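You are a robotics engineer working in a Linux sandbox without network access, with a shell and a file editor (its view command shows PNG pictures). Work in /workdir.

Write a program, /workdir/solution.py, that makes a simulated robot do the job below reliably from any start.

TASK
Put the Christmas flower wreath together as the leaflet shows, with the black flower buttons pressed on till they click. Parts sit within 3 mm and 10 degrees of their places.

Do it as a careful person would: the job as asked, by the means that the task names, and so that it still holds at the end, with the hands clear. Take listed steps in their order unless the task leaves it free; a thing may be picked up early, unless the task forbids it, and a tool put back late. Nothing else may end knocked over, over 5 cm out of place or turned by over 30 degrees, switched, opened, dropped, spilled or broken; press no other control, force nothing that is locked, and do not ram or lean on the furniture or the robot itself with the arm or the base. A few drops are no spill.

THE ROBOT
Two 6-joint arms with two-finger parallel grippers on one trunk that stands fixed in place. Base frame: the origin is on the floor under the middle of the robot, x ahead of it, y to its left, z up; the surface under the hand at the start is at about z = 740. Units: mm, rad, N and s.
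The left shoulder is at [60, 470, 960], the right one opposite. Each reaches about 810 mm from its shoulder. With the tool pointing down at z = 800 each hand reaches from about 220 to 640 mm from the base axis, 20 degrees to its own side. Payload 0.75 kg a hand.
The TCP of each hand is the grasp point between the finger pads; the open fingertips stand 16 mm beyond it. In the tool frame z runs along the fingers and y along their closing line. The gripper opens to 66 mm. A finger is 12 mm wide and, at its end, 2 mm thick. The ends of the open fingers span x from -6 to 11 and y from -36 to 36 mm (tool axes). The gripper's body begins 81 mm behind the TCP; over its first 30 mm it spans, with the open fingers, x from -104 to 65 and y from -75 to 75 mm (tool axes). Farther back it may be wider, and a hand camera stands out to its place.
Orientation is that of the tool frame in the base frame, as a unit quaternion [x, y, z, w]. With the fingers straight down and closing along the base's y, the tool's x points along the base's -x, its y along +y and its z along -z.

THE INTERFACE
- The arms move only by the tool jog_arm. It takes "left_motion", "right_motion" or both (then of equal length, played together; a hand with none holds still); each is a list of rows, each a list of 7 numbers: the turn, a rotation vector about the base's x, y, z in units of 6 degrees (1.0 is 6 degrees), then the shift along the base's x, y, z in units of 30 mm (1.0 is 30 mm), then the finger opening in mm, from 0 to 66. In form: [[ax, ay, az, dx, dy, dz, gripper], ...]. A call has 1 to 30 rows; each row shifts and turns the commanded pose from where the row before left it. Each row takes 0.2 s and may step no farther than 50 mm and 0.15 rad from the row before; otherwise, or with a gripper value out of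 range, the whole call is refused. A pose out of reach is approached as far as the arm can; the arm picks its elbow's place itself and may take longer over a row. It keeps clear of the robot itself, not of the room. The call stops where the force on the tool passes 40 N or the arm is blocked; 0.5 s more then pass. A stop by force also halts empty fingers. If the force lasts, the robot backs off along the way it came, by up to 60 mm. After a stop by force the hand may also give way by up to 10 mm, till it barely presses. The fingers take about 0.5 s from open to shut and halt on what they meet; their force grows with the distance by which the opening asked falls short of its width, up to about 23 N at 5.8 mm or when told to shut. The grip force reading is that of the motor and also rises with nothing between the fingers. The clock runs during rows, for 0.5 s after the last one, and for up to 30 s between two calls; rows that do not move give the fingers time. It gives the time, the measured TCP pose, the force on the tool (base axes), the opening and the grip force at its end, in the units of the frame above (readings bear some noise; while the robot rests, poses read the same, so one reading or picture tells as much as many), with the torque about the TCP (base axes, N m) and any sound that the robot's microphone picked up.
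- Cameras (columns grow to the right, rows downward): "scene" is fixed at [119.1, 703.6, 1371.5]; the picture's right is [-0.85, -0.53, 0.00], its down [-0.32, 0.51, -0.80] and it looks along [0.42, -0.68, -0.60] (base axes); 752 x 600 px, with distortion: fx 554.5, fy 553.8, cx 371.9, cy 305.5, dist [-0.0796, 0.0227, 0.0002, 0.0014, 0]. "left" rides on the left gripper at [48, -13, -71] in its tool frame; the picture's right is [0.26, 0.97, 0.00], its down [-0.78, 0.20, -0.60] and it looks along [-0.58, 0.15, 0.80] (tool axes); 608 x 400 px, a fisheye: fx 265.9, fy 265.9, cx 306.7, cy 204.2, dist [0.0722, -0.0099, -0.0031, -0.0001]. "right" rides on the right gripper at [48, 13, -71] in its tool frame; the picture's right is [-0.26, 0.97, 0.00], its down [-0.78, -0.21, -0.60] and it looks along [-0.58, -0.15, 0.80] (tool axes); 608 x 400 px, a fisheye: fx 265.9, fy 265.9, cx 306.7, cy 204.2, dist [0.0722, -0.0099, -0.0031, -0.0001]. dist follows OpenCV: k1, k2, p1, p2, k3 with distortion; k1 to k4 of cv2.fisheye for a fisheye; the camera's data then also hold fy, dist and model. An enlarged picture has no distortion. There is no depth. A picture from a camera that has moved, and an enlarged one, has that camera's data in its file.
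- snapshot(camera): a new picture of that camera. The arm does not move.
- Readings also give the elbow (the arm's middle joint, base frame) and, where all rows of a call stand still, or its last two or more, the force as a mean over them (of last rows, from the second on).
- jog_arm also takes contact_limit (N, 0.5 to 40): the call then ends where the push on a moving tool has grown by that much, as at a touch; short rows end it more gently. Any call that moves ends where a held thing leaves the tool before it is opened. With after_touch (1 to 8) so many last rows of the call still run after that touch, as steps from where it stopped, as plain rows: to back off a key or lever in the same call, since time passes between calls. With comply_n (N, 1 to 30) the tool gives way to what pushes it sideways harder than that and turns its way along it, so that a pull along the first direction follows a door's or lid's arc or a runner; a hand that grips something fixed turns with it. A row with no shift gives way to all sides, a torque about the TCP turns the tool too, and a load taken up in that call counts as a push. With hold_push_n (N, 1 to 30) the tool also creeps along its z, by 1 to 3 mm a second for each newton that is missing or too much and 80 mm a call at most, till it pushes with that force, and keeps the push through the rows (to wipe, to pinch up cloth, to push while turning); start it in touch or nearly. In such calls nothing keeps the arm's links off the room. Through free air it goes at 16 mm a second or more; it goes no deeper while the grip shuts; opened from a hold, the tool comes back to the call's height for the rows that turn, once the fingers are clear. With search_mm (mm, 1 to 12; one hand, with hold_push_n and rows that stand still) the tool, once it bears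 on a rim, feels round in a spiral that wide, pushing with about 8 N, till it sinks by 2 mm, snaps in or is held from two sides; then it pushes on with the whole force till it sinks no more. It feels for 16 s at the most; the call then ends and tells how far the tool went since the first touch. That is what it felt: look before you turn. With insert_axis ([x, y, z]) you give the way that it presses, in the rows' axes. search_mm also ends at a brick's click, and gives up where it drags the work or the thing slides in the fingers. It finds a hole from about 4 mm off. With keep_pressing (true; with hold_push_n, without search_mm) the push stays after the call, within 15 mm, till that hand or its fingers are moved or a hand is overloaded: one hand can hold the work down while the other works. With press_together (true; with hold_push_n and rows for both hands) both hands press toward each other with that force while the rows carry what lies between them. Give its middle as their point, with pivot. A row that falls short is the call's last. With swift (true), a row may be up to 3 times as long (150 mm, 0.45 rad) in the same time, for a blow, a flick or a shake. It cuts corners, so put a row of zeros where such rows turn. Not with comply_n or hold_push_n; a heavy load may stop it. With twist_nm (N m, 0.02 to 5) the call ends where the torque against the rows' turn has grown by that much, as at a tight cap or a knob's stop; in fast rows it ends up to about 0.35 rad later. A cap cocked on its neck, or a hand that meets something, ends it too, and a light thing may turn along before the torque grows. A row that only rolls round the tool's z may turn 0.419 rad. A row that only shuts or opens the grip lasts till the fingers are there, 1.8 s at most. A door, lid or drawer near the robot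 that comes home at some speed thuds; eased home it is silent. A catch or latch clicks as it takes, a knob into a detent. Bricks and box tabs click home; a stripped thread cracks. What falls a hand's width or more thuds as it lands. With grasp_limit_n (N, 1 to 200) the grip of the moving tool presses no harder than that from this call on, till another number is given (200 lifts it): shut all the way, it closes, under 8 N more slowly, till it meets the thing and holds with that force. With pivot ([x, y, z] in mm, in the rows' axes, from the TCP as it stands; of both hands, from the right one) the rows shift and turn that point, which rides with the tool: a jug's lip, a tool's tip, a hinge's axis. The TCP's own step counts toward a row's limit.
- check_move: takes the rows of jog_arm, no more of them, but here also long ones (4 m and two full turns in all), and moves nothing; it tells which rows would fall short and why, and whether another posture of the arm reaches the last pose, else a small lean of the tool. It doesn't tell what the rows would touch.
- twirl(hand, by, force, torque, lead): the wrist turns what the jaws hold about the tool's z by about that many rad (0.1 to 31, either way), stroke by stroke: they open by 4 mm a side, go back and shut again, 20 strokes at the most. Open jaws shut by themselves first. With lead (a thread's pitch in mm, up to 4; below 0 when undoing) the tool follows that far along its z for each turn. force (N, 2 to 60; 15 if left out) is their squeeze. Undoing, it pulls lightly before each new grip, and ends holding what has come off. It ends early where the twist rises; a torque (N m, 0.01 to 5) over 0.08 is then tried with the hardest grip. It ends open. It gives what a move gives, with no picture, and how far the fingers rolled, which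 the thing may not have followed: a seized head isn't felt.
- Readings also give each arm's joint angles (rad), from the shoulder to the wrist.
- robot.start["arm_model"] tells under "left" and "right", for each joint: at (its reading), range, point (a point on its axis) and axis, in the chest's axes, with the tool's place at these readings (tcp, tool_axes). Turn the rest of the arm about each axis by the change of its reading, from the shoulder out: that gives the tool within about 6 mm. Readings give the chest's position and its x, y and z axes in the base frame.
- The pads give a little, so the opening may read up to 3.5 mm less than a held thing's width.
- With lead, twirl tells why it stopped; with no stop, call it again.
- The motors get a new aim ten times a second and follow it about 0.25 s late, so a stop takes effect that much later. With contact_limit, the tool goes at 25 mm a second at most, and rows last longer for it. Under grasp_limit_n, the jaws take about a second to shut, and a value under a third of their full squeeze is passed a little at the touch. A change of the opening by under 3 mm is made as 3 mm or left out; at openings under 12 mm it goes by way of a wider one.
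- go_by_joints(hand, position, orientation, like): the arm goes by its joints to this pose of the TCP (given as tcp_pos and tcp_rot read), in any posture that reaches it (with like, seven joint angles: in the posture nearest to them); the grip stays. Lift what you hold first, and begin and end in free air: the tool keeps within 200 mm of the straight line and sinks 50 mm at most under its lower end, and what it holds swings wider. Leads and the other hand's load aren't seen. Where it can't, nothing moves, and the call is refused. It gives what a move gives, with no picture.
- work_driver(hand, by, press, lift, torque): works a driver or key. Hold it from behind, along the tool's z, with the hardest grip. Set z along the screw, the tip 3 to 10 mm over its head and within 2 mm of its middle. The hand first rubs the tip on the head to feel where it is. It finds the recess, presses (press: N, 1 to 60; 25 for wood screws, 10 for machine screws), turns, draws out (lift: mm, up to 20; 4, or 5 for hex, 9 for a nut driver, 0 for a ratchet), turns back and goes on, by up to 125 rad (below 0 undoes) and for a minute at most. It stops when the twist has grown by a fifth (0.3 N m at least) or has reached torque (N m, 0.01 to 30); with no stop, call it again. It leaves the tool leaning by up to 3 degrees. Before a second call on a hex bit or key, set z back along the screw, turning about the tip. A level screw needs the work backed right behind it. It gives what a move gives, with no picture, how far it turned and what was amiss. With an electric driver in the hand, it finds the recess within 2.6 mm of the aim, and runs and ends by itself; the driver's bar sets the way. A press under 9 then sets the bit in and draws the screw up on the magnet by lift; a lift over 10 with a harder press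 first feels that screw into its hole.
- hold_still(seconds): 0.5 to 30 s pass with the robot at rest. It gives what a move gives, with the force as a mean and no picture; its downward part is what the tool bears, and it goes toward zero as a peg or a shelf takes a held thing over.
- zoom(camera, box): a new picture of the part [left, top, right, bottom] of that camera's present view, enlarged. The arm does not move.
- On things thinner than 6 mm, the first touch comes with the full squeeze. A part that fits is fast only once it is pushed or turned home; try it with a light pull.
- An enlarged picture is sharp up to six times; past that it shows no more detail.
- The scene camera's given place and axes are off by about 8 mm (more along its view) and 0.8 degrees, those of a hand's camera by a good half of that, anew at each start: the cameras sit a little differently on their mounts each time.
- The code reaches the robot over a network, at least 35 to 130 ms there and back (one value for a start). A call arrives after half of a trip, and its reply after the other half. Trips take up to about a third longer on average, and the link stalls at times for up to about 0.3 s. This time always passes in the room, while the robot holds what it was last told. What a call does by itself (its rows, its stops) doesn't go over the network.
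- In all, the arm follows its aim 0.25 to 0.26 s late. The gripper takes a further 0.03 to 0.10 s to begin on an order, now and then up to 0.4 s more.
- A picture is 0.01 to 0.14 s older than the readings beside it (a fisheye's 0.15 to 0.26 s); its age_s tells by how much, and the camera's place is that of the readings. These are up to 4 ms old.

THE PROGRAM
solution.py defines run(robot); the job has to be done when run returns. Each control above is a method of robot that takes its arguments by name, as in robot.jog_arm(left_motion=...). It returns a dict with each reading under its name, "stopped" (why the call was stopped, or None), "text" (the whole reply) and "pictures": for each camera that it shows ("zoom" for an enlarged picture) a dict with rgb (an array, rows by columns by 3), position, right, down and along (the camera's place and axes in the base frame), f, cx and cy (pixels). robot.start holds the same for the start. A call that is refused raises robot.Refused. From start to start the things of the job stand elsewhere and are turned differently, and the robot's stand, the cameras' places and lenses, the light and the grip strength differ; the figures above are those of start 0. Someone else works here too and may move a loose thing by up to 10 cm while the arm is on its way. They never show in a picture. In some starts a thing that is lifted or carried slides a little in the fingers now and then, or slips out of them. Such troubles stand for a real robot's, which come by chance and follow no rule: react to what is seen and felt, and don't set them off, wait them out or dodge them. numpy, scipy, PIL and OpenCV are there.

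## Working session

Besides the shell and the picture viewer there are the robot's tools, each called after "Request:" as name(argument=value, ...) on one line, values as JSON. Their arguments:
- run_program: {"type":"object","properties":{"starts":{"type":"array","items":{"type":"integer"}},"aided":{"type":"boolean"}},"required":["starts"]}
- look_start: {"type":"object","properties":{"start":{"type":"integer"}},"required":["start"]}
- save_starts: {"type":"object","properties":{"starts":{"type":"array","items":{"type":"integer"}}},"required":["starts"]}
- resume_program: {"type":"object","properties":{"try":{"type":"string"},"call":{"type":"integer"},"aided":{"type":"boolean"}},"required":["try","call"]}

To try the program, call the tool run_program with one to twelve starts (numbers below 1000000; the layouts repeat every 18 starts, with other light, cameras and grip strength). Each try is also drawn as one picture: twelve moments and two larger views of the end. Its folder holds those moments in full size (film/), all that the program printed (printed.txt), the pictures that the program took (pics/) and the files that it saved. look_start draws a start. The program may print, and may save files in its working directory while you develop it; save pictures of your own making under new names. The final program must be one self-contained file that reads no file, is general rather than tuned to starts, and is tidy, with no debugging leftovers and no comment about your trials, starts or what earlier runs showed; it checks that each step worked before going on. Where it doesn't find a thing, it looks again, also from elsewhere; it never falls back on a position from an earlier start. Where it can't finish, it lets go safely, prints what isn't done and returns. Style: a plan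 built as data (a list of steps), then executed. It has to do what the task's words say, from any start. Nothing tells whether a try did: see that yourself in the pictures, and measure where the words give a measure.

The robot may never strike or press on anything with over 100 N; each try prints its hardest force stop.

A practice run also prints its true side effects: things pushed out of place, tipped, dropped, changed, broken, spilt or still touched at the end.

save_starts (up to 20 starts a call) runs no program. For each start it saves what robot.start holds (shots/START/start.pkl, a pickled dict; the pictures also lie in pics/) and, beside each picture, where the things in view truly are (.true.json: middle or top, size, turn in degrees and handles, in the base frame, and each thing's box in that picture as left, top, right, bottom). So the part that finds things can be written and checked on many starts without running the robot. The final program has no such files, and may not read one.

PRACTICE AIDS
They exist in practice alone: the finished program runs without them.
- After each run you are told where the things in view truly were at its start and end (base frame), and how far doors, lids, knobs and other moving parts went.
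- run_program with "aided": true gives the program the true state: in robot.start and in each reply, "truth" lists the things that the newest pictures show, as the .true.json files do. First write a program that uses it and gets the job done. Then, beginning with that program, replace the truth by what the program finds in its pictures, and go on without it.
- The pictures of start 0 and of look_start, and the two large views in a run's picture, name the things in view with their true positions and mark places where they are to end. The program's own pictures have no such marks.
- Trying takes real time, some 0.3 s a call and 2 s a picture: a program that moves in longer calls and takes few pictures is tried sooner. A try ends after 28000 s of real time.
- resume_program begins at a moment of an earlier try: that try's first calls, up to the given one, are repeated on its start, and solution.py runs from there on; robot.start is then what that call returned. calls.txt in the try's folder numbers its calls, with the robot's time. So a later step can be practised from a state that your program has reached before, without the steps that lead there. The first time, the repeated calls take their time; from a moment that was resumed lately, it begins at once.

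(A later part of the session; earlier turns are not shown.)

```bash
cd /workdir && wc -l src/* && cat src/10_head.py src/20_shapes.py
```

```text
   95 src/10_head.py
  254 src/20_shapes.py
  140 src/30_vision.py
  287 src/40_find.py
  295 src/50_arm.py
   94 src/60_slide.py
  607 src/70_job.py
 1772 total
"""Puts the Christmas flower wreath together.

Everything is measured with the hand cameras, by fitting edge models of the ring and the parts.
The ring is slid and turned on the table so that each peg or cup comes within reach of the arm
that has its part. Units are mm and rad. A hand's frame lies between its fingertips, with z up
along the fingers, y along their closing line and x away from the camera.
"""
import copy
import re
from dataclasses import dataclass
from typing import Callable

import cv2
import numpy as np
from numpy import pi, radians
from numpy.linalg import norm
from scipy import ndimage
from scipy.spatial.transform import Rotation

TABLE, BOARD = 740.0, 748.0
UP = np.array([0.0, 0.0, 1.0])


class Trouble(Exception):
    """A step did not go as meant."""


# ---------------------------------------------------------------- poses

def rot(vector):
    return cv2.Rodrigues(np.array(vector, float))[0]


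def rotvec(matrix):
    return Rotation.from_matrix(matrix).as_rotvec()


def frame(axes, origin):
    T = np.eye(4)
    T[:3, :3], T[:3, 3] = axes, origin
    return T


def pose(x=0.0, y=0.0, z=0.0, yaw=0.0, pitch=0.0):
    return frame(rot(UP * yaw) @ rot([0, pitch, 0]), (x, y, z))


def inv(T):
    return frame(T[:3, :3].T, -T[:3, :3].T @ T[:3, 3])


def apply(T, points):
    return np.asarray(points) @ T[:3, :3].T + T[:3, 3]


def raised(T, height):
    return pose(z=height) @ T


def offset(T, origin):
    """Shift and turn, in base axes, that lead from the pose origin to T."""
    return np.r_[T[:3, 3] - origin[:3, 3], rotvec(T[:3, :3] @ origin[:3, :3].T)]


def moved(T, step):
    return frame(rot(step[3:]) @ T[:3, :3], T[:3, 3] + step[:3])


def lean(T):
    """The level rotation vector that takes the vertical to the z axis of T."""
    axis = np.cross(UP, T[:3, 2])
    return axis * np.arctan2(norm(axis), T[2, 2]) / (norm(axis) + 1e-12)


def heading(T):
    axes = rot(-lean(T)) @ T[:3, :3]
    return np.arctan2(axes[1, 0], axes[0, 0])


def upright(T):
    return pose(*T[:3, 3], heading(T))


def wrap(angle, period=2 * pi):
    return (angle + period / 2) % period - period / 2


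def unit(angle):
    return np.stack([np.cos(angle), np.sin(angle)], -1)


def apart(A, B):
    """Distance of two poses, seen from above."""
    return norm(A[:2, 3] - B[:2, 3])


# ---------------------------------------------------------------- edge models
# A model maps the camera's place, in the thing's frame, to rows of visible edge points:
# point, tangent, outward normal, colour step from outside to inside (zero: any), weight.

ANY = np.zeros(3)
BRIGHT = np.ones(3) / 3 ** 0.5
GREEN = np.array([-1, 1, 0]) / 2 ** 0.5
RED = -GREEN
WAX = np.array([0.45, -0.89, 0])


def edges(points, tangent, normal, shade, weight=1.0):
    columns = [np.broadcast_to(c, (len(points), 3)) for c in (points, tangent, normal, shade)]
    return np.column_stack(columns + [np.broadcast_to(weight, len(points))])


def line(a, b, normal, shade, count, weight=1.0):
    along = np.subtract(b, a)
    points = a + (np.arange(count)[:, None] + 0.5) / count * along
    return edges(points, along / norm(along), normal, shade, weight)


def circle(radius, count, centre=(0, 0)):
    """A flat curve, as rows of x, y and normal; a negative radius makes a hole."""
    u = unit((np.arange(count) + 0.5) * 2 * pi / count)
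    return np.c_[centre + abs(radius) * u, np.sign(radius) * u]


def polyline(corners, count):
    corners = np.array(corners, float)
    steps = np.diff(corners, axis=0)
    length = np.r_[0, np.cumsum(norm(steps, axis=1))]
    s = (np.arange(count) + 0.5) * length[-1] / count
    t = steps[np.searchsorted(length, s) - 1]
    return np.c_[np.interp(s, length, corners[:, 0]), np.interp(s, length, corners[:, 1]),
                 t[:, ::-1] * [1, -1] / norm(t, axis=1)[:, None]]


def stroke(a, b, width, count):
    middle = polyline([a, b], count)
    return np.vstack([np.c_[middle[:, :2] + s * middle[:, 2:] * width / 2, s * middle[:, 2:]]
                      for s in (1, -1)])


def repeated(times, *curves, mirror=True):
    c = np.vstack(curves)
    if mirror:
        c = np.r_[c, c * [1, -1, 1, -1]]
    turns = [rot(UP * 2 * pi * i / times)[:2, :2].T for i in range(times)]
    return np.vstack([np.c_[c[:, :2] @ R, c[:, 2:] @ R] for R in turns])


def rim(curve, z, shade, weight=1.0):
    zero = np.zeros(len(curve))
    return edges(np.c_[curve[:, :2], zero + z], np.c_[-curve[:, 3], curve[:, 2], zero],
                 np.c_[curve[:, 2:], zero], shade, weight)


def facing(curve, eye):
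    """Cosine between the wall under a curve and the line of sight."""
    to_eye = eye[:2] - curve[:, :2]
    return (to_eye * curve[:, 2:]).sum(1) / np.sqrt((to_eye ** 2).sum(1) + eye[2] ** 2)


def plate(curve, bottom, top, eye, shade=BRIGHT):
    f = facing(curve, eye)
    return np.r_[rim(curve, top, np.where(f[:, None] > 0.05, shade, ANY),
                     np.where(abs(f - 0.03) < 0.06, 0.3, 1.0)),
                 rim(curve, bottom, ANY, (f > 0.2) * 0.3)]


def flanks(centre, radius, bottom, top, eye, shade, count, weight=1.0):
    """The two outlines of an upright cylinder."""
    to_eye = eye[:2] - centre
    half = np.arccos(min(radius / (norm(to_eye) + 1e-9), 1))
    weight *= norm(to_eye) > radius + 0.12 * eye[2]
    return np.vstack([line(np.r_[centre + radius * u, bottom], np.r_[centre + radius * u, top],
                           np.r_[u, 0], shade, count, weight)
                      for u in unit(np.arctan2(to_eye[1], to_eye[0]) + np.array([half, -half]))])


def behind(rows, eye, posts):
    """The rows that the upright cylinders (x, y, radius, top) do not hide."""
    posts = np.reshape(posts, (-1, 4))
    ray = ((eye[:2] - rows[:, :2]) @ (1, 1j))[:, None]
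    start = (rows[:, :2] @ (1, 1j))[:, None] - posts[:, :2] @ (1, 1j)
    end = (posts[:, 3] - rows[:, 2:3]) / (eye[2] - rows[:, 2:3])
    t = np.clip(-(start * ray.conj()).real / (abs(ray) ** 2 + 1e-9), 0, np.maximum(end, 0))
    return rows[((end < 1e-3) | (abs(start + t * ray) > posts[:, 2])).all(1)]


def lathe(profile):
    u = unit(np.arange(48) * pi / 24)
    return np.vstack([np.c_[r * u, np.full(48, z)] for r, z in profile])


def silhouette(body, eye, shade, count):
    """The outline of a convex body, given as points."""
    middle = body.mean(0)
    ahead = (middle - eye) / norm(middle - eye)
    right = np.cross(ahead, [0.6, 0.8, 0])
    rays = body - eye
    uv = rays @ np.c_[right, np.cross(ahead, right)] / (rays @ ahead)[:, None]
    hull = cv2.convexHull(np.float32(uv * 1e3), returnPoints=False).ravel()
    hull = np.r_[hull, hull[0]]
    length = np.r_[0, np.cumsum(norm(np.diff(uv[hull], axis=0), axis=1))]
    s = (np.arange(count) + 0.5) * length[-1] / count
    points = np.stack([np.interp(s, length, c) for c in body[hull].T], 1)
    tangent = np.diff(body[hull], axis=0)[np.searchsorted(length, s) - 1]
    normal = np.cross(tangent, points - eye)
    normal *= (np.sign((normal * (points - middle)).sum(1)) / norm(normal, axis=1))[:, None]
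    return edges(points, tangent / norm(tangent, axis=1)[:, None], normal, shade)


LEAF_OUTLINE = repeated(2, polyline(
    [(38.5, 0), (37.4, 2.44), (35, 5.15), (31.2, 8.37), (27.1, 10.76), (23, 12.39), (18.4, 13),
     (14.7, 12.66), (10.5, 11.23), (8, 9.6)], 24))
LEAF_VEINS = np.r_[
    repeated(2, *[stroke((x + 1.5, 1.6), (x + 6, 6.5), 0.55, 3) for x in (12, 18, 24)]),
    repeated(2, stroke((13, 0), (35, 0), 0.85, 10), mirror=False)]
LEAF_SLOT = repeated(2, polyline([(0, 3.38), (6.4, 3.38)], 5), polyline([(6.95, 2.9), (6.95, 0)], 3))

PETAL = np.linspace(0, 1.52, 20)
FLOWER_OUTLINE = repeated(5, polyline((14.6, 0) + unit(PETAL) * (10.4, 9.5), 11))
FLOWER_STROKES = np.r_[
    repeated(5, stroke(9.3 * unit(radians(16)), 15.5 * unit(radians(16)), 1.36, 3)),
    repeated(5, stroke((9.3, 0), (19, 0), 1.36, 5), [(8.3, 0, -1, 0), (19.8, 0, 1, 0)], mirror=False)]

BERRY = 20.62 * unit(pi / 6)
COLLAR_OUTLINE = repeated(
    6, polyline([(29.5, 0), (28.7, 1.82), (26.3, 3.44), (24.3, 6.81)], 7),
    polyline([(24.1, 6.81), (21.9, 5.4)], 2),
    polyline(BERRY + 3.87 * unit(radians(np.linspace(-40, 30, 6))), 3))
COLLAR_BERRIES = repeated(6, circle(3.21, 14, BERRY), mirror=False)
COLLAR_VEINS = repeated(6, stroke((19, 0), (28, 0), 0.7, 5), mirror=False)

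BUTTON_PROFILE = np.array([(3.2, 1.3), (4.5, 0), (8, 0), (8, 9.6), (7.2, 12.2), (4.1, 14.2), (0.3, 14.7)])
BUTTON_BODY = lathe(BUTTON_PROFILE)
CANDLE_RADIUS, CANDLE_TOP = 10.4, 70.5
CANDLE_PROFILE = np.array([(CANDLE_RADIUS, 0), (CANDLE_RADIUS, CANDLE_TOP), (8.2, 72.3), (2, 72.3)])
FLAME_BODY = lathe([(2, 73), (4.05, 78.2), (3.15, 85.3), (0.55, 92.9)])


def leaf_edges(eye):
    blade = np.r_[plate(LEAF_OUTLINE, 0, 4.5, eye), rim(LEAF_VEINS, 4.5, BRIGHT, 0.6)]
    return np.r_[behind(blade, eye, [(0, 0, 11, 8)]), rim(LEAF_SLOT, 8, BRIGHT),
                 rim(circle(10.5, 40), 8, ANY, 0.5)]


def flower_edges(eye):
    return np.r_[plate(FLOWER_OUTLINE, 3.5, 8, eye), rim(FLOWER_STROKES, 8, BRIGHT, 0.7),
                 rim(circle(-4.15, 20), 8, ANY)]


def collar_edges(eye):
    holly = np.r_[plate(COLLAR_OUTLINE, 2, 6.5, eye, GREEN), rim(COLLAR_BERRIES, 6.5, RED),
                  rim(COLLAR_VEINS, 6.5, BRIGHT, 0.7)]
    hub = np.r_[circle(17.3, 48), circle(-14.8, 48)]
    return np.r_[behind(holly, eye, [(0, 0, 17.8, 10)]),
                 rim(hub, 10, BRIGHT, (facing(hub, eye) > 0.08) * 0.5)]


def creases(profile, eye):
    """The circles at the corners of a turned body's profile, but for the last, where they show."""
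    rows, before = [], False
    for (r, z), (dr, dz) in zip(profile, np.diff(profile, axis=0)):
        curve = circle(r, 32)
        sight = eye - np.c_[curve[:, :2], np.full(len(curve), z)]
        after = (dz * (sight[:, :2] * curve[:, 2:]).sum(1) - dr * sight[:, 2]) > 0.1 * np.hypot(dr, dz) * norm(eye)
        rows.append(rim(curve, z, ANY, after | before))
        before = after
    return np.vstack(rows)


def button_outline(eye):
    return silhouette(BUTTON_BODY, eye, -BRIGHT, 60)


def button_edges(eye):
    return np.r_[button_outline(eye), creases(BUTTON_PROFILE[:6], eye)]


def whole_candle_edges(eye, shade=ANY):
    flame = silhouette(FLAME_BODY, eye, ANY, 30)
    return np.r_[flanks(np.zeros(2), CANDLE_RADIUS, 1, CANDLE_TOP - 2, eye, shade, 36), flame[flame[:, 2] > 75],
                 behind(creases(CANDLE_PROFILE, eye), eye, [(0, 0, 4.8, 88)])]


def candle_edges(eye):
    """A candle with its foot hidden in a holder or a cup."""
    rows = whole_candle_edges(eye, WAX)
    return rows[rows[:, 2] > 20]


RING_TOP, RING_OUTER, RING_INNER, RING_MIDDLE = TABLE + 14, 122.4, 72.3, 97.5
PEGS = RING_MIDDLE * unit(radians([0, 90, 180, 270]))
CUPS = RING_MIDDLE * unit(radians([45, 135, 225, 315]))
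PEG_HEIGHT, CUP_HEIGHT = 24.4, 16.0


def band_edges(eye):
    curve = np.r_[circle(RING_OUTER, 240), circle(-RING_INNER, 150)]
    f = facing(curve, eye)
    return np.r_[rim(curve, 0, np.where(f[:, None] > 0, GREEN, -BRIGHT), abs(f - 0.04) > 0.06),
                 rim(curve, TABLE - RING_TOP, -BRIGHT, (f > 0.1) * 0.3)]


def cup_edges(eye):
    rows = []
    for cup in CUPS:
        wall, bore = circle(13.3, 40, cup), circle(-11, 32, cup)
        rows += [rim(wall, CUP_HEIGHT, np.where(facing(wall, eye)[:, None] > -0.6, BRIGHT, ANY)),
                 rim(bore, CUP_HEIGHT - 1, BRIGHT, (facing(bore, eye) > -0.5) * 0.5)]
    return np.vstack(rows)


def peg_edges(peg, eye):
    tip = circle(2.95, 12, peg)
    return np.r_[flanks(peg, 2.95, 9, PEG_HEIGHT - 4, eye, RED, 6),
                 rim(tip, PEG_HEIGHT - 2, BRIGHT, facing(tip, eye) > -0.45)]


def finger_point(gap, side, far, outer, height):
    """A point on one of the four long edges of a finger."""
    x = 4.9 + 0.375 * height if far else -4.9 - 0.185 * height
    y = gap / 2 + (1.9 + 0.45 * height if outer else 0.103 * height - 0.17)
    return np.array([x, side * y, height])


def finger_edges(gap, eye):
    rows = []
    for side in (1, -1):
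        def at(far, outer, height):
            return finger_point(gap, side, far, outer, height)
        inside_seen = float(gap / 2 - side * eye[1] > 4)
        rows += [line(at(0, 1, 1), at(0, 1, 22), (-1, side, -0.5), -BRIGHT, 20),
                 line(at(1, 0, 1), at(1, 0, 55), (1, 0, 0), -BRIGHT, 30, inside_seen),
                 line(at(0, 0, 0) + (1, 0, 0), at(1, 0, 0) - (1, 0, 0), -UP, -BRIGHT, 12, inside_seen),
                 line(at(0, 0, 0), at(0, 1, 0), -UP, -BRIGHT, 2, 0.5)]
    return np.vstack(rows)


def finger_bodies(gap):
    """Convex pieces of the fingers, as points: the wedge, its knuckle and its base."""
    bodies = []
    for side in (1, -1):
        bodies.append([finger_point(gap, side, far, outer, h)
                       for far in (0, 1) for outer in (0, 1) for h in np.linspace(0, 70, 15)])
        across = side * (gap / 2 + np.linspace(6.9, 27, 4))
        bodies.append([(x, y, z) for x, z in circle(10.4, 16, (-12.7, 65.4))[:, :2] for y in across])
        bodies.append([(x, y * 1.04, z) for x in (-12.7, 0, 26.6) for y in across for z in (70, 85)])
    return [np.array(body) for body in bodies]
```

```bash
cd /workdir && cat src/30_vision.py
```

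```text
# ---------------------------------------------------------------- pictures and fitting

def sample(image, uv):
    return cv2.remap(image, np.ascontiguousarray(uv, np.float32), None, cv2.INTER_LINEAR,
                     borderMode=cv2.BORDER_REPLICATE)


class View:
    """A picture with its camera's pose T and a mask of the pixels that show the room."""

    def __init__(self, picture, T):
        self.rgb = np.asarray(picture["rgb"])
        self.f, self.centre = picture["f"], np.array([picture["cx"], picture["cy"]])
        self.fisheye = np.array(picture["dist"]) if picture.get("model") == "fisheye" else None
        self.T = T
        self.mask = np.ones(self.rgb.shape[:2], np.uint8)
        if self.fisheye is not None:
            rows, columns = np.indices(self.mask.shape)
            self.mask[np.hypot(columns - self.centre[0], rows - self.centre[1]) > 300] = 0
        self.slopes = {}

    def project(self, points):
        c = (points - self.T[:3, 3]) @ self.T[:3, :3]
        if self.fisheye is None:
            return self.centre + self.f * c[..., :2] / np.maximum(c[..., 2:], 0.5)
        r = np.hypot(c[..., 0], c[..., 1]) + 1e-9
        angle = np.arctan2(r, c[..., 2])
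        bent = angle * np.polyval(np.r_[self.fisheye[::-1], 1], np.minimum(angle, 1.4) ** 2)
        return self.centre + c[..., :2] * (self.f * bent / r)[..., None]

    def shows(self, uv):
        height, width = self.mask.shape
        u, v = np.round(uv[..., 0]).astype(int), np.round(uv[..., 1]).astype(int)
        inside = (u > 2) & (u < width - 3) & (v > 2) & (v < height - 3)
        return inside & (self.mask[v * inside, u * inside] > 0)

    def without(self, bodies, T):
        """The same view with convex bodies at the pose T masked out."""
        view = copy.copy(self)
        view.mask = self.mask.copy()
        for body in bodies:
            hull = cv2.convexHull(np.int32(self.project(apply(T, body))))
            cv2.fillConvexPoly(view.mask, hull, 0)
            cv2.polylines(view.mask, [hull], True, 0, 7)
        return view

    def gradient(self, blur):
        if blur not in self.slopes:
            image = cv2.GaussianBlur(np.float32(self.rgb), (0, 0), blur)
            self.slopes[blur] = [cv2.Sobel(image, -1, dx, 1 - dx, scale=blur * 0.31) for dx in (1, 0)]
        return self.slopes[blur]

    def from_above(self, points):
        """Colours and visibility of a grid of points."""
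        uv = self.project(points)
        return np.float32(sample(self.rgb, uv)), self.shows(uv)

    def colour(self, points):
        colours, seen = self.from_above(points[None])
        return np.median(colours[seen], 0) if seen.sum() > 2 else np.full(3, np.nan)


def grid(centre, half, z, step):
    ticks = np.arange(-half, half + step / 2, step)
    x, y = np.meshgrid(centre[0] + ticks, centre[1] + ticks)
    return np.dstack([x, y, np.full_like(x, z)])


def match(view, model, T, slack):
    """Seeks each model edge along its normal, about slack mm to either side.

    Gives for each point: where it is, the offset found and its change with the point's place
    (both in units of the slack), the confidence in that edge, and the model's weight.
    """
    rows = model(apply(inv(T), view.T[:3, 3]))
    rows = rows[(rows[:, 12] > 0) & view.shows(view.project(apply(T, rows[:, :3])))]
    if len(rows) < 3:
        return np.zeros((0, 9))
    points, shade = apply(T, rows[:, :3]), rows[:, 9:12]
    uv = view.project(points)
    change = np.stack([(view.project(points + 0.05 * e) - uv) / 0.05 for e in np.eye(3)], 2)
    tangent, outward = (np.einsum("nij,nj->ni", change, rows[:, k:k + 3] @ T[:3, :3].T) for k in (3, 6))
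    tangent /= norm(tangent, axis=1)[:, None] + 1e-9
    normal = tangent[:, ::-1] * [1, -1]
    normal *= np.sign((outward * normal).sum(1))[:, None]

    width = max(slack * view.f / np.median(norm(points - view.T[:3, 3], axis=1)), 1.0)
    blur = 0.8 if width < 2.5 and view.f < 500 else 1.5 if width < 8 else 3.0
    reach = np.ceil(4.4 * width / blur) + 1
    steps = np.arange(-reach, reach + 1) * blur / 2
    probes = uv[:, None] + normal[:, None] * steps[:, None]
    gx, gy = (sample(g, probes) for g in view.gradient(blur))

    def contrast(direction):
        g = gx * direction[:, None, :1] + gy * direction[:, None, 1:]
        return np.where(shade.any(1)[:, None], -(g * shade[:, None]).sum(2), norm(g, axis=2))

    across = contrast(normal)
    strength = np.maximum(across - 1.2 * abs(contrast(tangent)), 0)[:, 1:-1]
    strength *= (across[:, 1:-1] >= across[:, :-2]) & (across[:, 1:-1] > across[:, 2:])
    strength *= view.shows(probes[:, 1:-1])
    best = (strength / (strength + 15) * np.exp(-0.3 * (steps[1:-1] / width) ** 2)).argmax(1)
    each = np.arange(len(rows))
    a, b, c = (across[each, best + k] for k in range(3))
    found = steps[best + 1] + blur / 2 * np.clip((a - c) / 2 / np.minimum(a - 2 * b + c, -1e-6), -0.5, 0.5)
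    confidence = strength[each, best] ** 2 / (strength[each, best] ** 2 + 8 ** 2)
    return np.c_[points, found / width, np.einsum("ni,nij->nj", normal, change) / width,
                 confidence, rows[:, 12]]


@dataclass
class Fit:
    T: np.ndarray
    quality: float = 0.0    # share of the visible model edges that were found
    support: float = 0.0    # their number
    doubt: tuple = (np.inf,) * 6


FINE, SHARP = (1.2, 0.7, 0.4, 0.3, 0.3), (0.2, 0.15, 0.15)      # slacks in mm, round by round


def fit(model, guess, views, slacks, prior):
    """Fits a model's pose; prior holds how far each shift and turn may be off the guess."""
    T, stiffness = guess, np.diag(1 / np.square(prior, dtype=float))
    for slack in slacks:
        m = np.vstack([match(view, model, T, slack) for view in views])
        if not len(m):
            return Fit(T)
        J = np.c_[m[:, 4:7], np.cross(m[:, :3] - T[:3, 3], m[:, 4:7])]
        error, trust = m[:, 3], m[:, 7] * m[:, 8]
        pull, step = stiffness @ offset(T, guess), np.zeros(6)
        for scale in (1.5, 1, 0.7, 0.5, 0.5):
            weight = trust / (1 + ((error - J @ step) / scale) ** 2) ** 2
            information = J.T @ (J * weight[:, None]) + stiffness
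            step = np.linalg.solve(information, J.T @ (weight * error) - pull)
        T = moved(T, step)
    support = trust[abs(error - J @ step) < 1].sum()
    return Fit(T, support / m[:, 8].sum(), support, np.sqrt(np.diag(np.linalg.inv(information))))
```

```bash
cd /workdir && cat src/40_find.py
```

```text
# ---------------------------------------------------------------- finding things

def outline_cue(view, model, points, yaws, blur):
    """For each point of a level grid: how well a flat model fits there, and at which yaw."""
    image, seen = view.from_above(points)
    step = points[0, 1, 0] - points[0, 0, 0]
    image = cv2.GaussianBlur(image, (0, 0), 0.8)
    slope = (cv2.Sobel(image, -1, 1, 0) + 1j * cv2.Sobel(image, -1, 0, 1)) / 8
    field = (slope ** 2).sum(2) / ((abs(slope) ** 2).sum(2) + 5 ** 2) * ndimage.binary_erosion(seen, iterations=2)
    field = [cv2.GaussianBlur(np.float32(part), (0, 0), blur) for part in (field.real, field.imag)]
    rows = model(UP * 350)
    rows = rows[rows[:, 12] > 0]
    half = int(norm(rows[:, :2], axis=1).max() / step) + 2
    scores = []
    for yaw in yaws:
        place = (rows[:, 0] + 1j * rows[:, 1]) * np.exp(1j * yaw) / step + half * (1 + 1j)
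        template = np.zeros((2 * half + 1,) * 2, complex)
        np.add.at(template, (np.round(place.imag).astype(int), np.round(place.real).astype(int)),
                  ((rows[:, 6] + 1j * rows[:, 7]) * np.exp(1j * yaw)) ** 2 / len(rows))
        scores.append(sum(cv2.filter2D(f, -1, np.float32(t), borderType=cv2.BORDER_CONSTANT)
                          for f, t in zip(field, (template.real, template.imag))))
    return np.max(scores, 0), np.asarray(yaws)[np.argmax(scores, 0)]


def flat_cue(kind, view, points):
    yaws = np.arange(0, 2 * pi / kind.symmetry - 0.01, radians(7.5))
    return outline_cue(view, kind.edges, points + UP * (kind.height - 2), yaws, 0.8)


def dark_cue(kind, view, points):
    """Dark spots of a button's size on a light ground."""
    image, seen = view.from_above(points + UP * 7)
    light, step = image.max(2) * seen + 200.0 * ~seen, points[0, 1, 0] - points[0, 0, 0]
    spot = cv2.GaussianBlur(light, (0, 0), 3.5 / step)
    size = int(15 / step) * 2 + 1
    ground = cv2.morphologyEx(spot, cv2.MORPH_CLOSE, cv2.getStructuringElement(cv2.MORPH_ELLIPSE, (size, size)))
    return (1 - spot / (ground + 10)) * 0.6 - 0.1, np.zeros_like(light)


def redness(colour):
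    return (colour[..., 0] - colour[..., 1]) / (colour[..., 0] + colour[..., 1] + 10)


def red_cue(kind, view, points):
    """Places where an upright post would be red from foot to top."""
    layers = [view.from_above(points + UP * z) for z in np.linspace(12, CANDLE_TOP, 6)]
    red = np.mean([np.clip(redness(image) * 10 - 1.7, 0, 1) * seen for image, seen in layers], 0)
    score = cv2.GaussianBlur(red, (0, 0), 6 / (points[0, 1, 0] - points[0, 0, 0]))
    return score - 0.2, np.zeros_like(score)


def peaks(score, spacing, least, count):
    top = np.argwhere((score == ndimage.maximum_filter(score, int(spacing))) & (score > least))
    return sorted(map(tuple, top), key=lambda at: -score[at])[:count]


def petal_colour(view, T):
    spots = repeated(5, [(21.5, 2, 0, 0), (19, 5, 0, 0), (18.5, 3, 0, 0)])
    red, green, blue = view.colour(apply(T, np.c_[spots[:, :2], np.full(len(spots), 8)]))
    if green > red and blue > red:
        return "teal"
    warmth = (green - blue) / (red - blue + 1e-6)
    note('colour',red,green,blue,warmth)  #DEV
    return "pink" if warmth < 0.1 else "orange" if warmth < 0.54 else "yellow"


@dataclass(frozen=True, eq=False)
class Kind:
    name: str
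    edges: Callable
    cue: Callable
    least: float            # quality of fit that tells it from other things
    symmetry: int           # 0: round
    discs: tuple            # its shape from above: x and radius of each disc
    height: float
    rests: tuple            # heights of its underside where it may lie, the usual one first
    grips: tuple            # upright poses of the hand on it
    width: float            # between the fingers
    slants: tuple = (0,)    # degrees by which the hand may lean back to reach it
    bore: float = 0         # radius of a hole that the camera can look through
    hover: float = 40       # how far above it the fingertips wait for a close look

    @property
    def radius(self):
        return max(x + r for x, r in self.discs)

    def posts(self, T):
        levels = [self.height] if T[2, 2] > 0.95 else np.linspace(0, self.height, 8)
        return [(*p[:2], r + 0.5, p[2] + r * norm(T[:2, 2]))
                for x, r in self.discs for p in apply(T, [(x, 0, z) for z in levels])]

    def middle(self, T):
        return apply(T, UP * self.height / 2)

    def bodies(self):
        if self.bore:
            hoop = lathe([(self.bore, 0), (self.bore, self.height), (self.radius, 2), (self.radius, 7)])
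            return [np.roll(hoop.reshape(4, -1, 3), k, 1)[:, :4].reshape(-1, 3) for k in range(0, 48, 3)]
        return [lathe([(r, 0), (r, self.height)]) + (x, 0, 0) for x, r in self.discs]

    def turns(self):
        count = self.symmetry or 24
        return [pose(yaw=2 * pi * k / count) for k in range(count)]


LEAF = Kind("leaf pair", leaf_edges, flat_cue, 0.38, 2, ((-24, 14.5), (0, 11), (24, 14.5)), 8, (756, 742),
            (pose(z=2),), 21)
FLOWER = Kind("flower", flower_edges, flat_cue, 0.38, 5, ((0, 25),), 8, (756, 742),
              (pose(1.85, 0, 2, pi / 2), pose(1.85, 0, 2, -pi / 2)), 46.3)
BUTTON = Kind("button", button_edges, dark_cue, 0.5, 0, ((0, 8.5),), 15, (746,),
              (pose(z=5.5),), 16)
COLLAR = Kind("collar", collar_edges, flat_cue, 0.35, 6, ((0, 29.5),), 10, (756, 742),
              (pose(z=2),), 49, bore=15)
CANDLE = Kind("candle", candle_edges, red_cue, 0.36, 0, ((0, 10.5),), 93, (748,),
              (pose(z=48),), 21, (22, 32), hover=22)


@dataclass(eq=False)
class Part:
    kind: Kind
    T: np.ndarray
    colour: str = None


def is_black(view, T):
    """Tells a button from a cup's hollow, a shadow or a print: it is grey, on a lighter ground."""
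    body = view.colour(apply(T, lathe([(5, 7)])))
    ground = view.colour(apply(T, lathe([(15, 7)])))
    return np.ptp(body) < 10 + 0.15 * body.max() and body.max() < 0.5 * ground.max()


def find_parts(view, kind, centre, half, z, count):
    """The parts of a kind that a view shows around a place."""
    step = max(0.8, 1.1 * norm(np.r_[centre[:2], z] - view.T[:3, 3]) / 266)
    points = grid(centre, half + kind.radius, z, step)
    score, yaws = kind.cue(kind, view, points)
    model, slack = (button_outline, 1.3) if kind is BUTTON else (kind.edges, 0.5)
    parts = []
    for at in peaks(score, 20 / step, 0.13, count):
        found = fit(model, pose(*points[at], yaws[at]), [view], (3 * step, 2 * step, step, step, slack),
                    (8, 8, 8, 0.02, 0.02, 0.2 if kind.symmetry else 1e-3))
        if found.quality > kind.least and found.support > 25 and (kind is not BUTTON or is_black(view, found.T)):
            parts.append(Part(kind, found.T, petal_colour(view, found.T) if kind is FLOWER else None))
            note('found',kind.name,parts[-1].colour,ps(found.T),found.quality)  #DEV
    return parts


def refit(kind, guess, views, doubt, lifted=False, tilt=0.03):
    """Fits a part near a guess whose place is known to about doubt mm."""
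    model = whole_candle_edges if lifted and kind is CANDLE else kind.edges
    slacks = tuple(s for s in (4, 2.5, 1.5) if s < doubt) + FINE + (SHARP if views[0].fisheye is None else ())
    return fit(model, guess, views, slacks, (doubt,) * 3 + (tilt, tilt, 0.12 if kind.symmetry else 1e-3))


def button_pose(view, middle):
    """Fits a button in an enlarged view, whether it stands, lies or stands on its head."""
    ways = [(0, 0), (0, pi)] + [(yaw, pi / 2) for yaw in np.arange(12) * pi / 6]
    fits = [fit(button_edges, pose(*middle, *way) @ pose(z=-7.5), [view], (2.5, 1.5, 1, 0.6, 0.4) + SHARP,
                (3, 3, 5, 0.01, 0.01, 0.3 if way[1] == pi / 2 else 1e-3)) for way in ways]
    note('ways',np.array([f.quality for f in fits]))  #DEV
    return max(fits, key=lambda f: f.quality)


class Wreath:
    """The ring's pose, with x towards the bow, and the steps whose parts sit on it."""

    def __init__(self):
        self.T, self.done = None, []

    def posts(self, T=np.eye(4)):
        posts = [(*apply(T, np.r_[xy, 0])[:2], radius, T[2, 3] + top)
                 for places, radius, top in ((CUPS, 14, CUP_HEIGHT), (PEGS, 4, PEG_HEIGHT)) for xy in places]
        return posts + [post for step in self.done for post in step.kind.posts(T @ step.seat)]

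    def bodies(self):
        bow = np.array([(x, y, z) for x in (118, 147) for y in (-31, 31) for z in (-14, 0)])
        return [lathe([(RING_OUTER + 1, -14), (RING_OUTER + 1, 0)]), bow] + [
            lathe([(r, 0), (r, top)]) + (x, y, 0) for x, y, r, top in self.posts()]

    def marks(self, eye):
        """The edges that tell how the ring is turned."""
        rows = [behind(np.vstack([cup_edges(eye)] + [peg_edges(peg, eye) for peg in PEGS]), eye, self.posts()[8:])]
        candles = [post for post in self.posts() if post[3] > 50]
        for seat in (step.seat[:3, 3] for step in self.done if step.kind is BUTTON):
            rows.append(behind(button_outline(eye - seat)[::2] + np.r_[seat, np.zeros(10)], eye, candles))
        return np.vstack(rows)

    def edges(self, eye):
        return np.r_[behind(band_edges(eye), eye, self.posts()), self.marks(eye)]

    def agreement(self, view, T, slack):
        m = match(view, self.marks, T, slack)
        return (m[:, 7] * m[:, 8] * np.exp(-m[:, 3] ** 2)).sum(), m[:, 8].sum()

    def turned_to_fit(self, view, T, degrees):
        turn = max(radians(degrees), key=lambda a: self.agreement(view, T @ pose(yaw=a), 1.2)[0])
        return fit(self.edges, T @ pose(yaw=turn), [view], FINE, (3, 3, 3, 0.02, 0.02, 0.03))

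    def is_sound(self, view, found):
        agreed, expected = self.agreement(view, found.T, 0.5)
        note('ring',ps(found.T),'q',found.quality,round(found.support),'marks',round(agreed),round(expected),found.doubt*np.array([1,1,1,97,97,97]))  #DEV
        return found.quality > 0.45 and found.support > 50 and agreed > 0.25 * expected

    def track(self, view, doubt):
        """Fits the ring near its last pose, known to about doubt mm; None where it is not there."""
        if doubt < 2:
            found = fit(self.edges, self.T, [view], FINE, (doubt, doubt, doubt, 0.01, 0.01, doubt / 100))
        else:
            band = fit(band_edges, self.T, [view], (8, 5, 3, 2, 1.2, 0.8), (doubt,) * 3 + (0.03, 0.03, 1e-3))
            found = self.turned_to_fit(view, band.T, np.arange(-12, 12.1, 0.75))
        return found if self.is_sound(view, found) else None

    def search(self, view, centre, half):
        """Seeks the ring around a place; its turn is found only to within quarter turns."""
        points = grid(centre, half + RING_OUTER, RING_TOP, 3.0)
        score, _ = outline_cue(view, band_edges, points, [0.0], 1.5)
        bands = [fit(band_edges, pose(*points[at]), [view], (10, 7, 5, 3, 2, 1.2, 0.8),
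                     (20, 20, 15, 0.08, 0.08, 1e-3)) for at in peaks(score, 12, 0.02, 3)]
        if not bands:
            return None
        near = 0 if self.T is None else np.degrees(heading(self.T))
        found = self.turned_to_fit(view, max(bands, key=lambda f: f.support).T, near + np.arange(-45, 45))
        return found if self.is_sound(view, found) else None


def bow_turn(view, T):
    """The turn that takes the x axis of a ring's pose to its bow; None where that is not seen."""
    spots = np.array([(r, y, -4.0) for r in (130, 135, 140) for y in (-22, -15, 15, 22)])
    red = np.nan_to_num([redness(view.colour(apply(T @ pose(yaw=k * pi / 2), spots))) for k in range(4)])
    return pose(yaw=red.argmax() * pi / 2) if (red > 0.22).sum() == 1 else None


class Leaflet:
    """The leaflet on its stand: in the way of the hands, and full of pictures of the parts."""

    HALF, HEIGHT, LEAN = 222, 311, radians(30)
    RINGS = [(160, 199), (53, 193), (-53, 193), (-160, 193), (160, 58), (53, 53), (-53, 70), (-160, 71)]

    def __init__(self, views):
        ellipse = unit(np.arange(8) * pi / 4) * (38, 29)
        pattern = np.r_[ellipse, 0.35 * ellipse[::2], 1.75 * ellipse[1::2]]
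        spots = (np.array(self.RINGS)[:, None] + pattern).reshape(-1, 2)
        self.spots = apply(pose(z=TABLE, pitch=self.LEAN), np.c_[np.zeros(len(spots)), spots])
        self.paper = np.tile(np.repeat([-1.0, 1.0], 8), len(self.RINGS))
        best = np.array([720, 0, 0.0])
        for steps, counts in (((12, 12, 0.08), (17, 27, 3)), ((3, 3, 0.02), (4, 4, 4))):
            ticks = np.meshgrid(*[np.arange(-n, n + 1) * step for step, n in zip(steps, counts)])
            guesses = best + np.stack(ticks, -1).reshape(-1, 3)
            scores = self.likeness(views, guesses)
            best, self.score = guesses[scores.argmax()], scores.max()
        self.T = pose(best[0], best[1], TABLE, best[2])
        note('leaflet',best,self.score)  #DEV

    def likeness(self, views, guesses):
        """For rows of x, y and yaw: how much lighter the paper shows than the printed rings."""
        xy = (self.spots[:, :2] @ (1, 1j)) * np.exp(1j * guesses[:, 2:]) + (guesses[:, :2] @ (1, 1j))[:, None]
        points = np.dstack([xy.real, xy.imag, np.broadcast_to(self.spots[:, 2], xy.shape)])
        total, count = 0, 0
        for view in views:
            image, seen = view.from_above(points)
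            light = np.log(image[..., 2] + 25).reshape(len(guesses), -1, 16)
            seen = seen.reshape(light.shape)
            mean = (light * seen).sum(2, keepdims=True) / (seen.sum(2, keepdims=True) + 1e-9)
            total += (np.tanh(8 * (light - mean)) * seen).reshape(len(guesses), -1) @ self.paper
            count += seen.sum((1, 2))
        return total / (count + 60)

    def bodies(self):
        top = self.HEIGHT * unit(pi / 2 - self.LEAN)
        return [np.array([(k * top[0], y, k * top[1]) for k in np.linspace(0, 1, 8)
                          for y in np.linspace(-self.HALF - 8, self.HALF + 8, 8)])]

    def posts(self):
        return [(*apply(self.T, (x + 18, y, 0))[:2], 20, TABLE + (x + 10) / np.tan(self.LEAN))
                for x in range(0, 160, 20) for y in np.linspace(14 - self.HALF, self.HALF - 14, 18)]


def clutter(view, points):
    """Which points of a grid on the table a view shows, and at which of them it shows an edge."""
    image, seen = view.from_above(points)
    image = np.log(cv2.GaussianBlur(image, (0, 0), 0.7) + 25)
    edge = norm(np.hypot(cv2.Sobel(image, -1, 1, 0), cv2.Sobel(image, -1, 0, 1)), axis=2) / 8
    ray = points - view.T[:3, 3]
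    seen = ndimage.binary_erosion(seen, iterations=2) & (norm(ray[..., :2], axis=2) < -1.4 * ray[..., 2])
    return seen, seen & (edge > 0.055)
```

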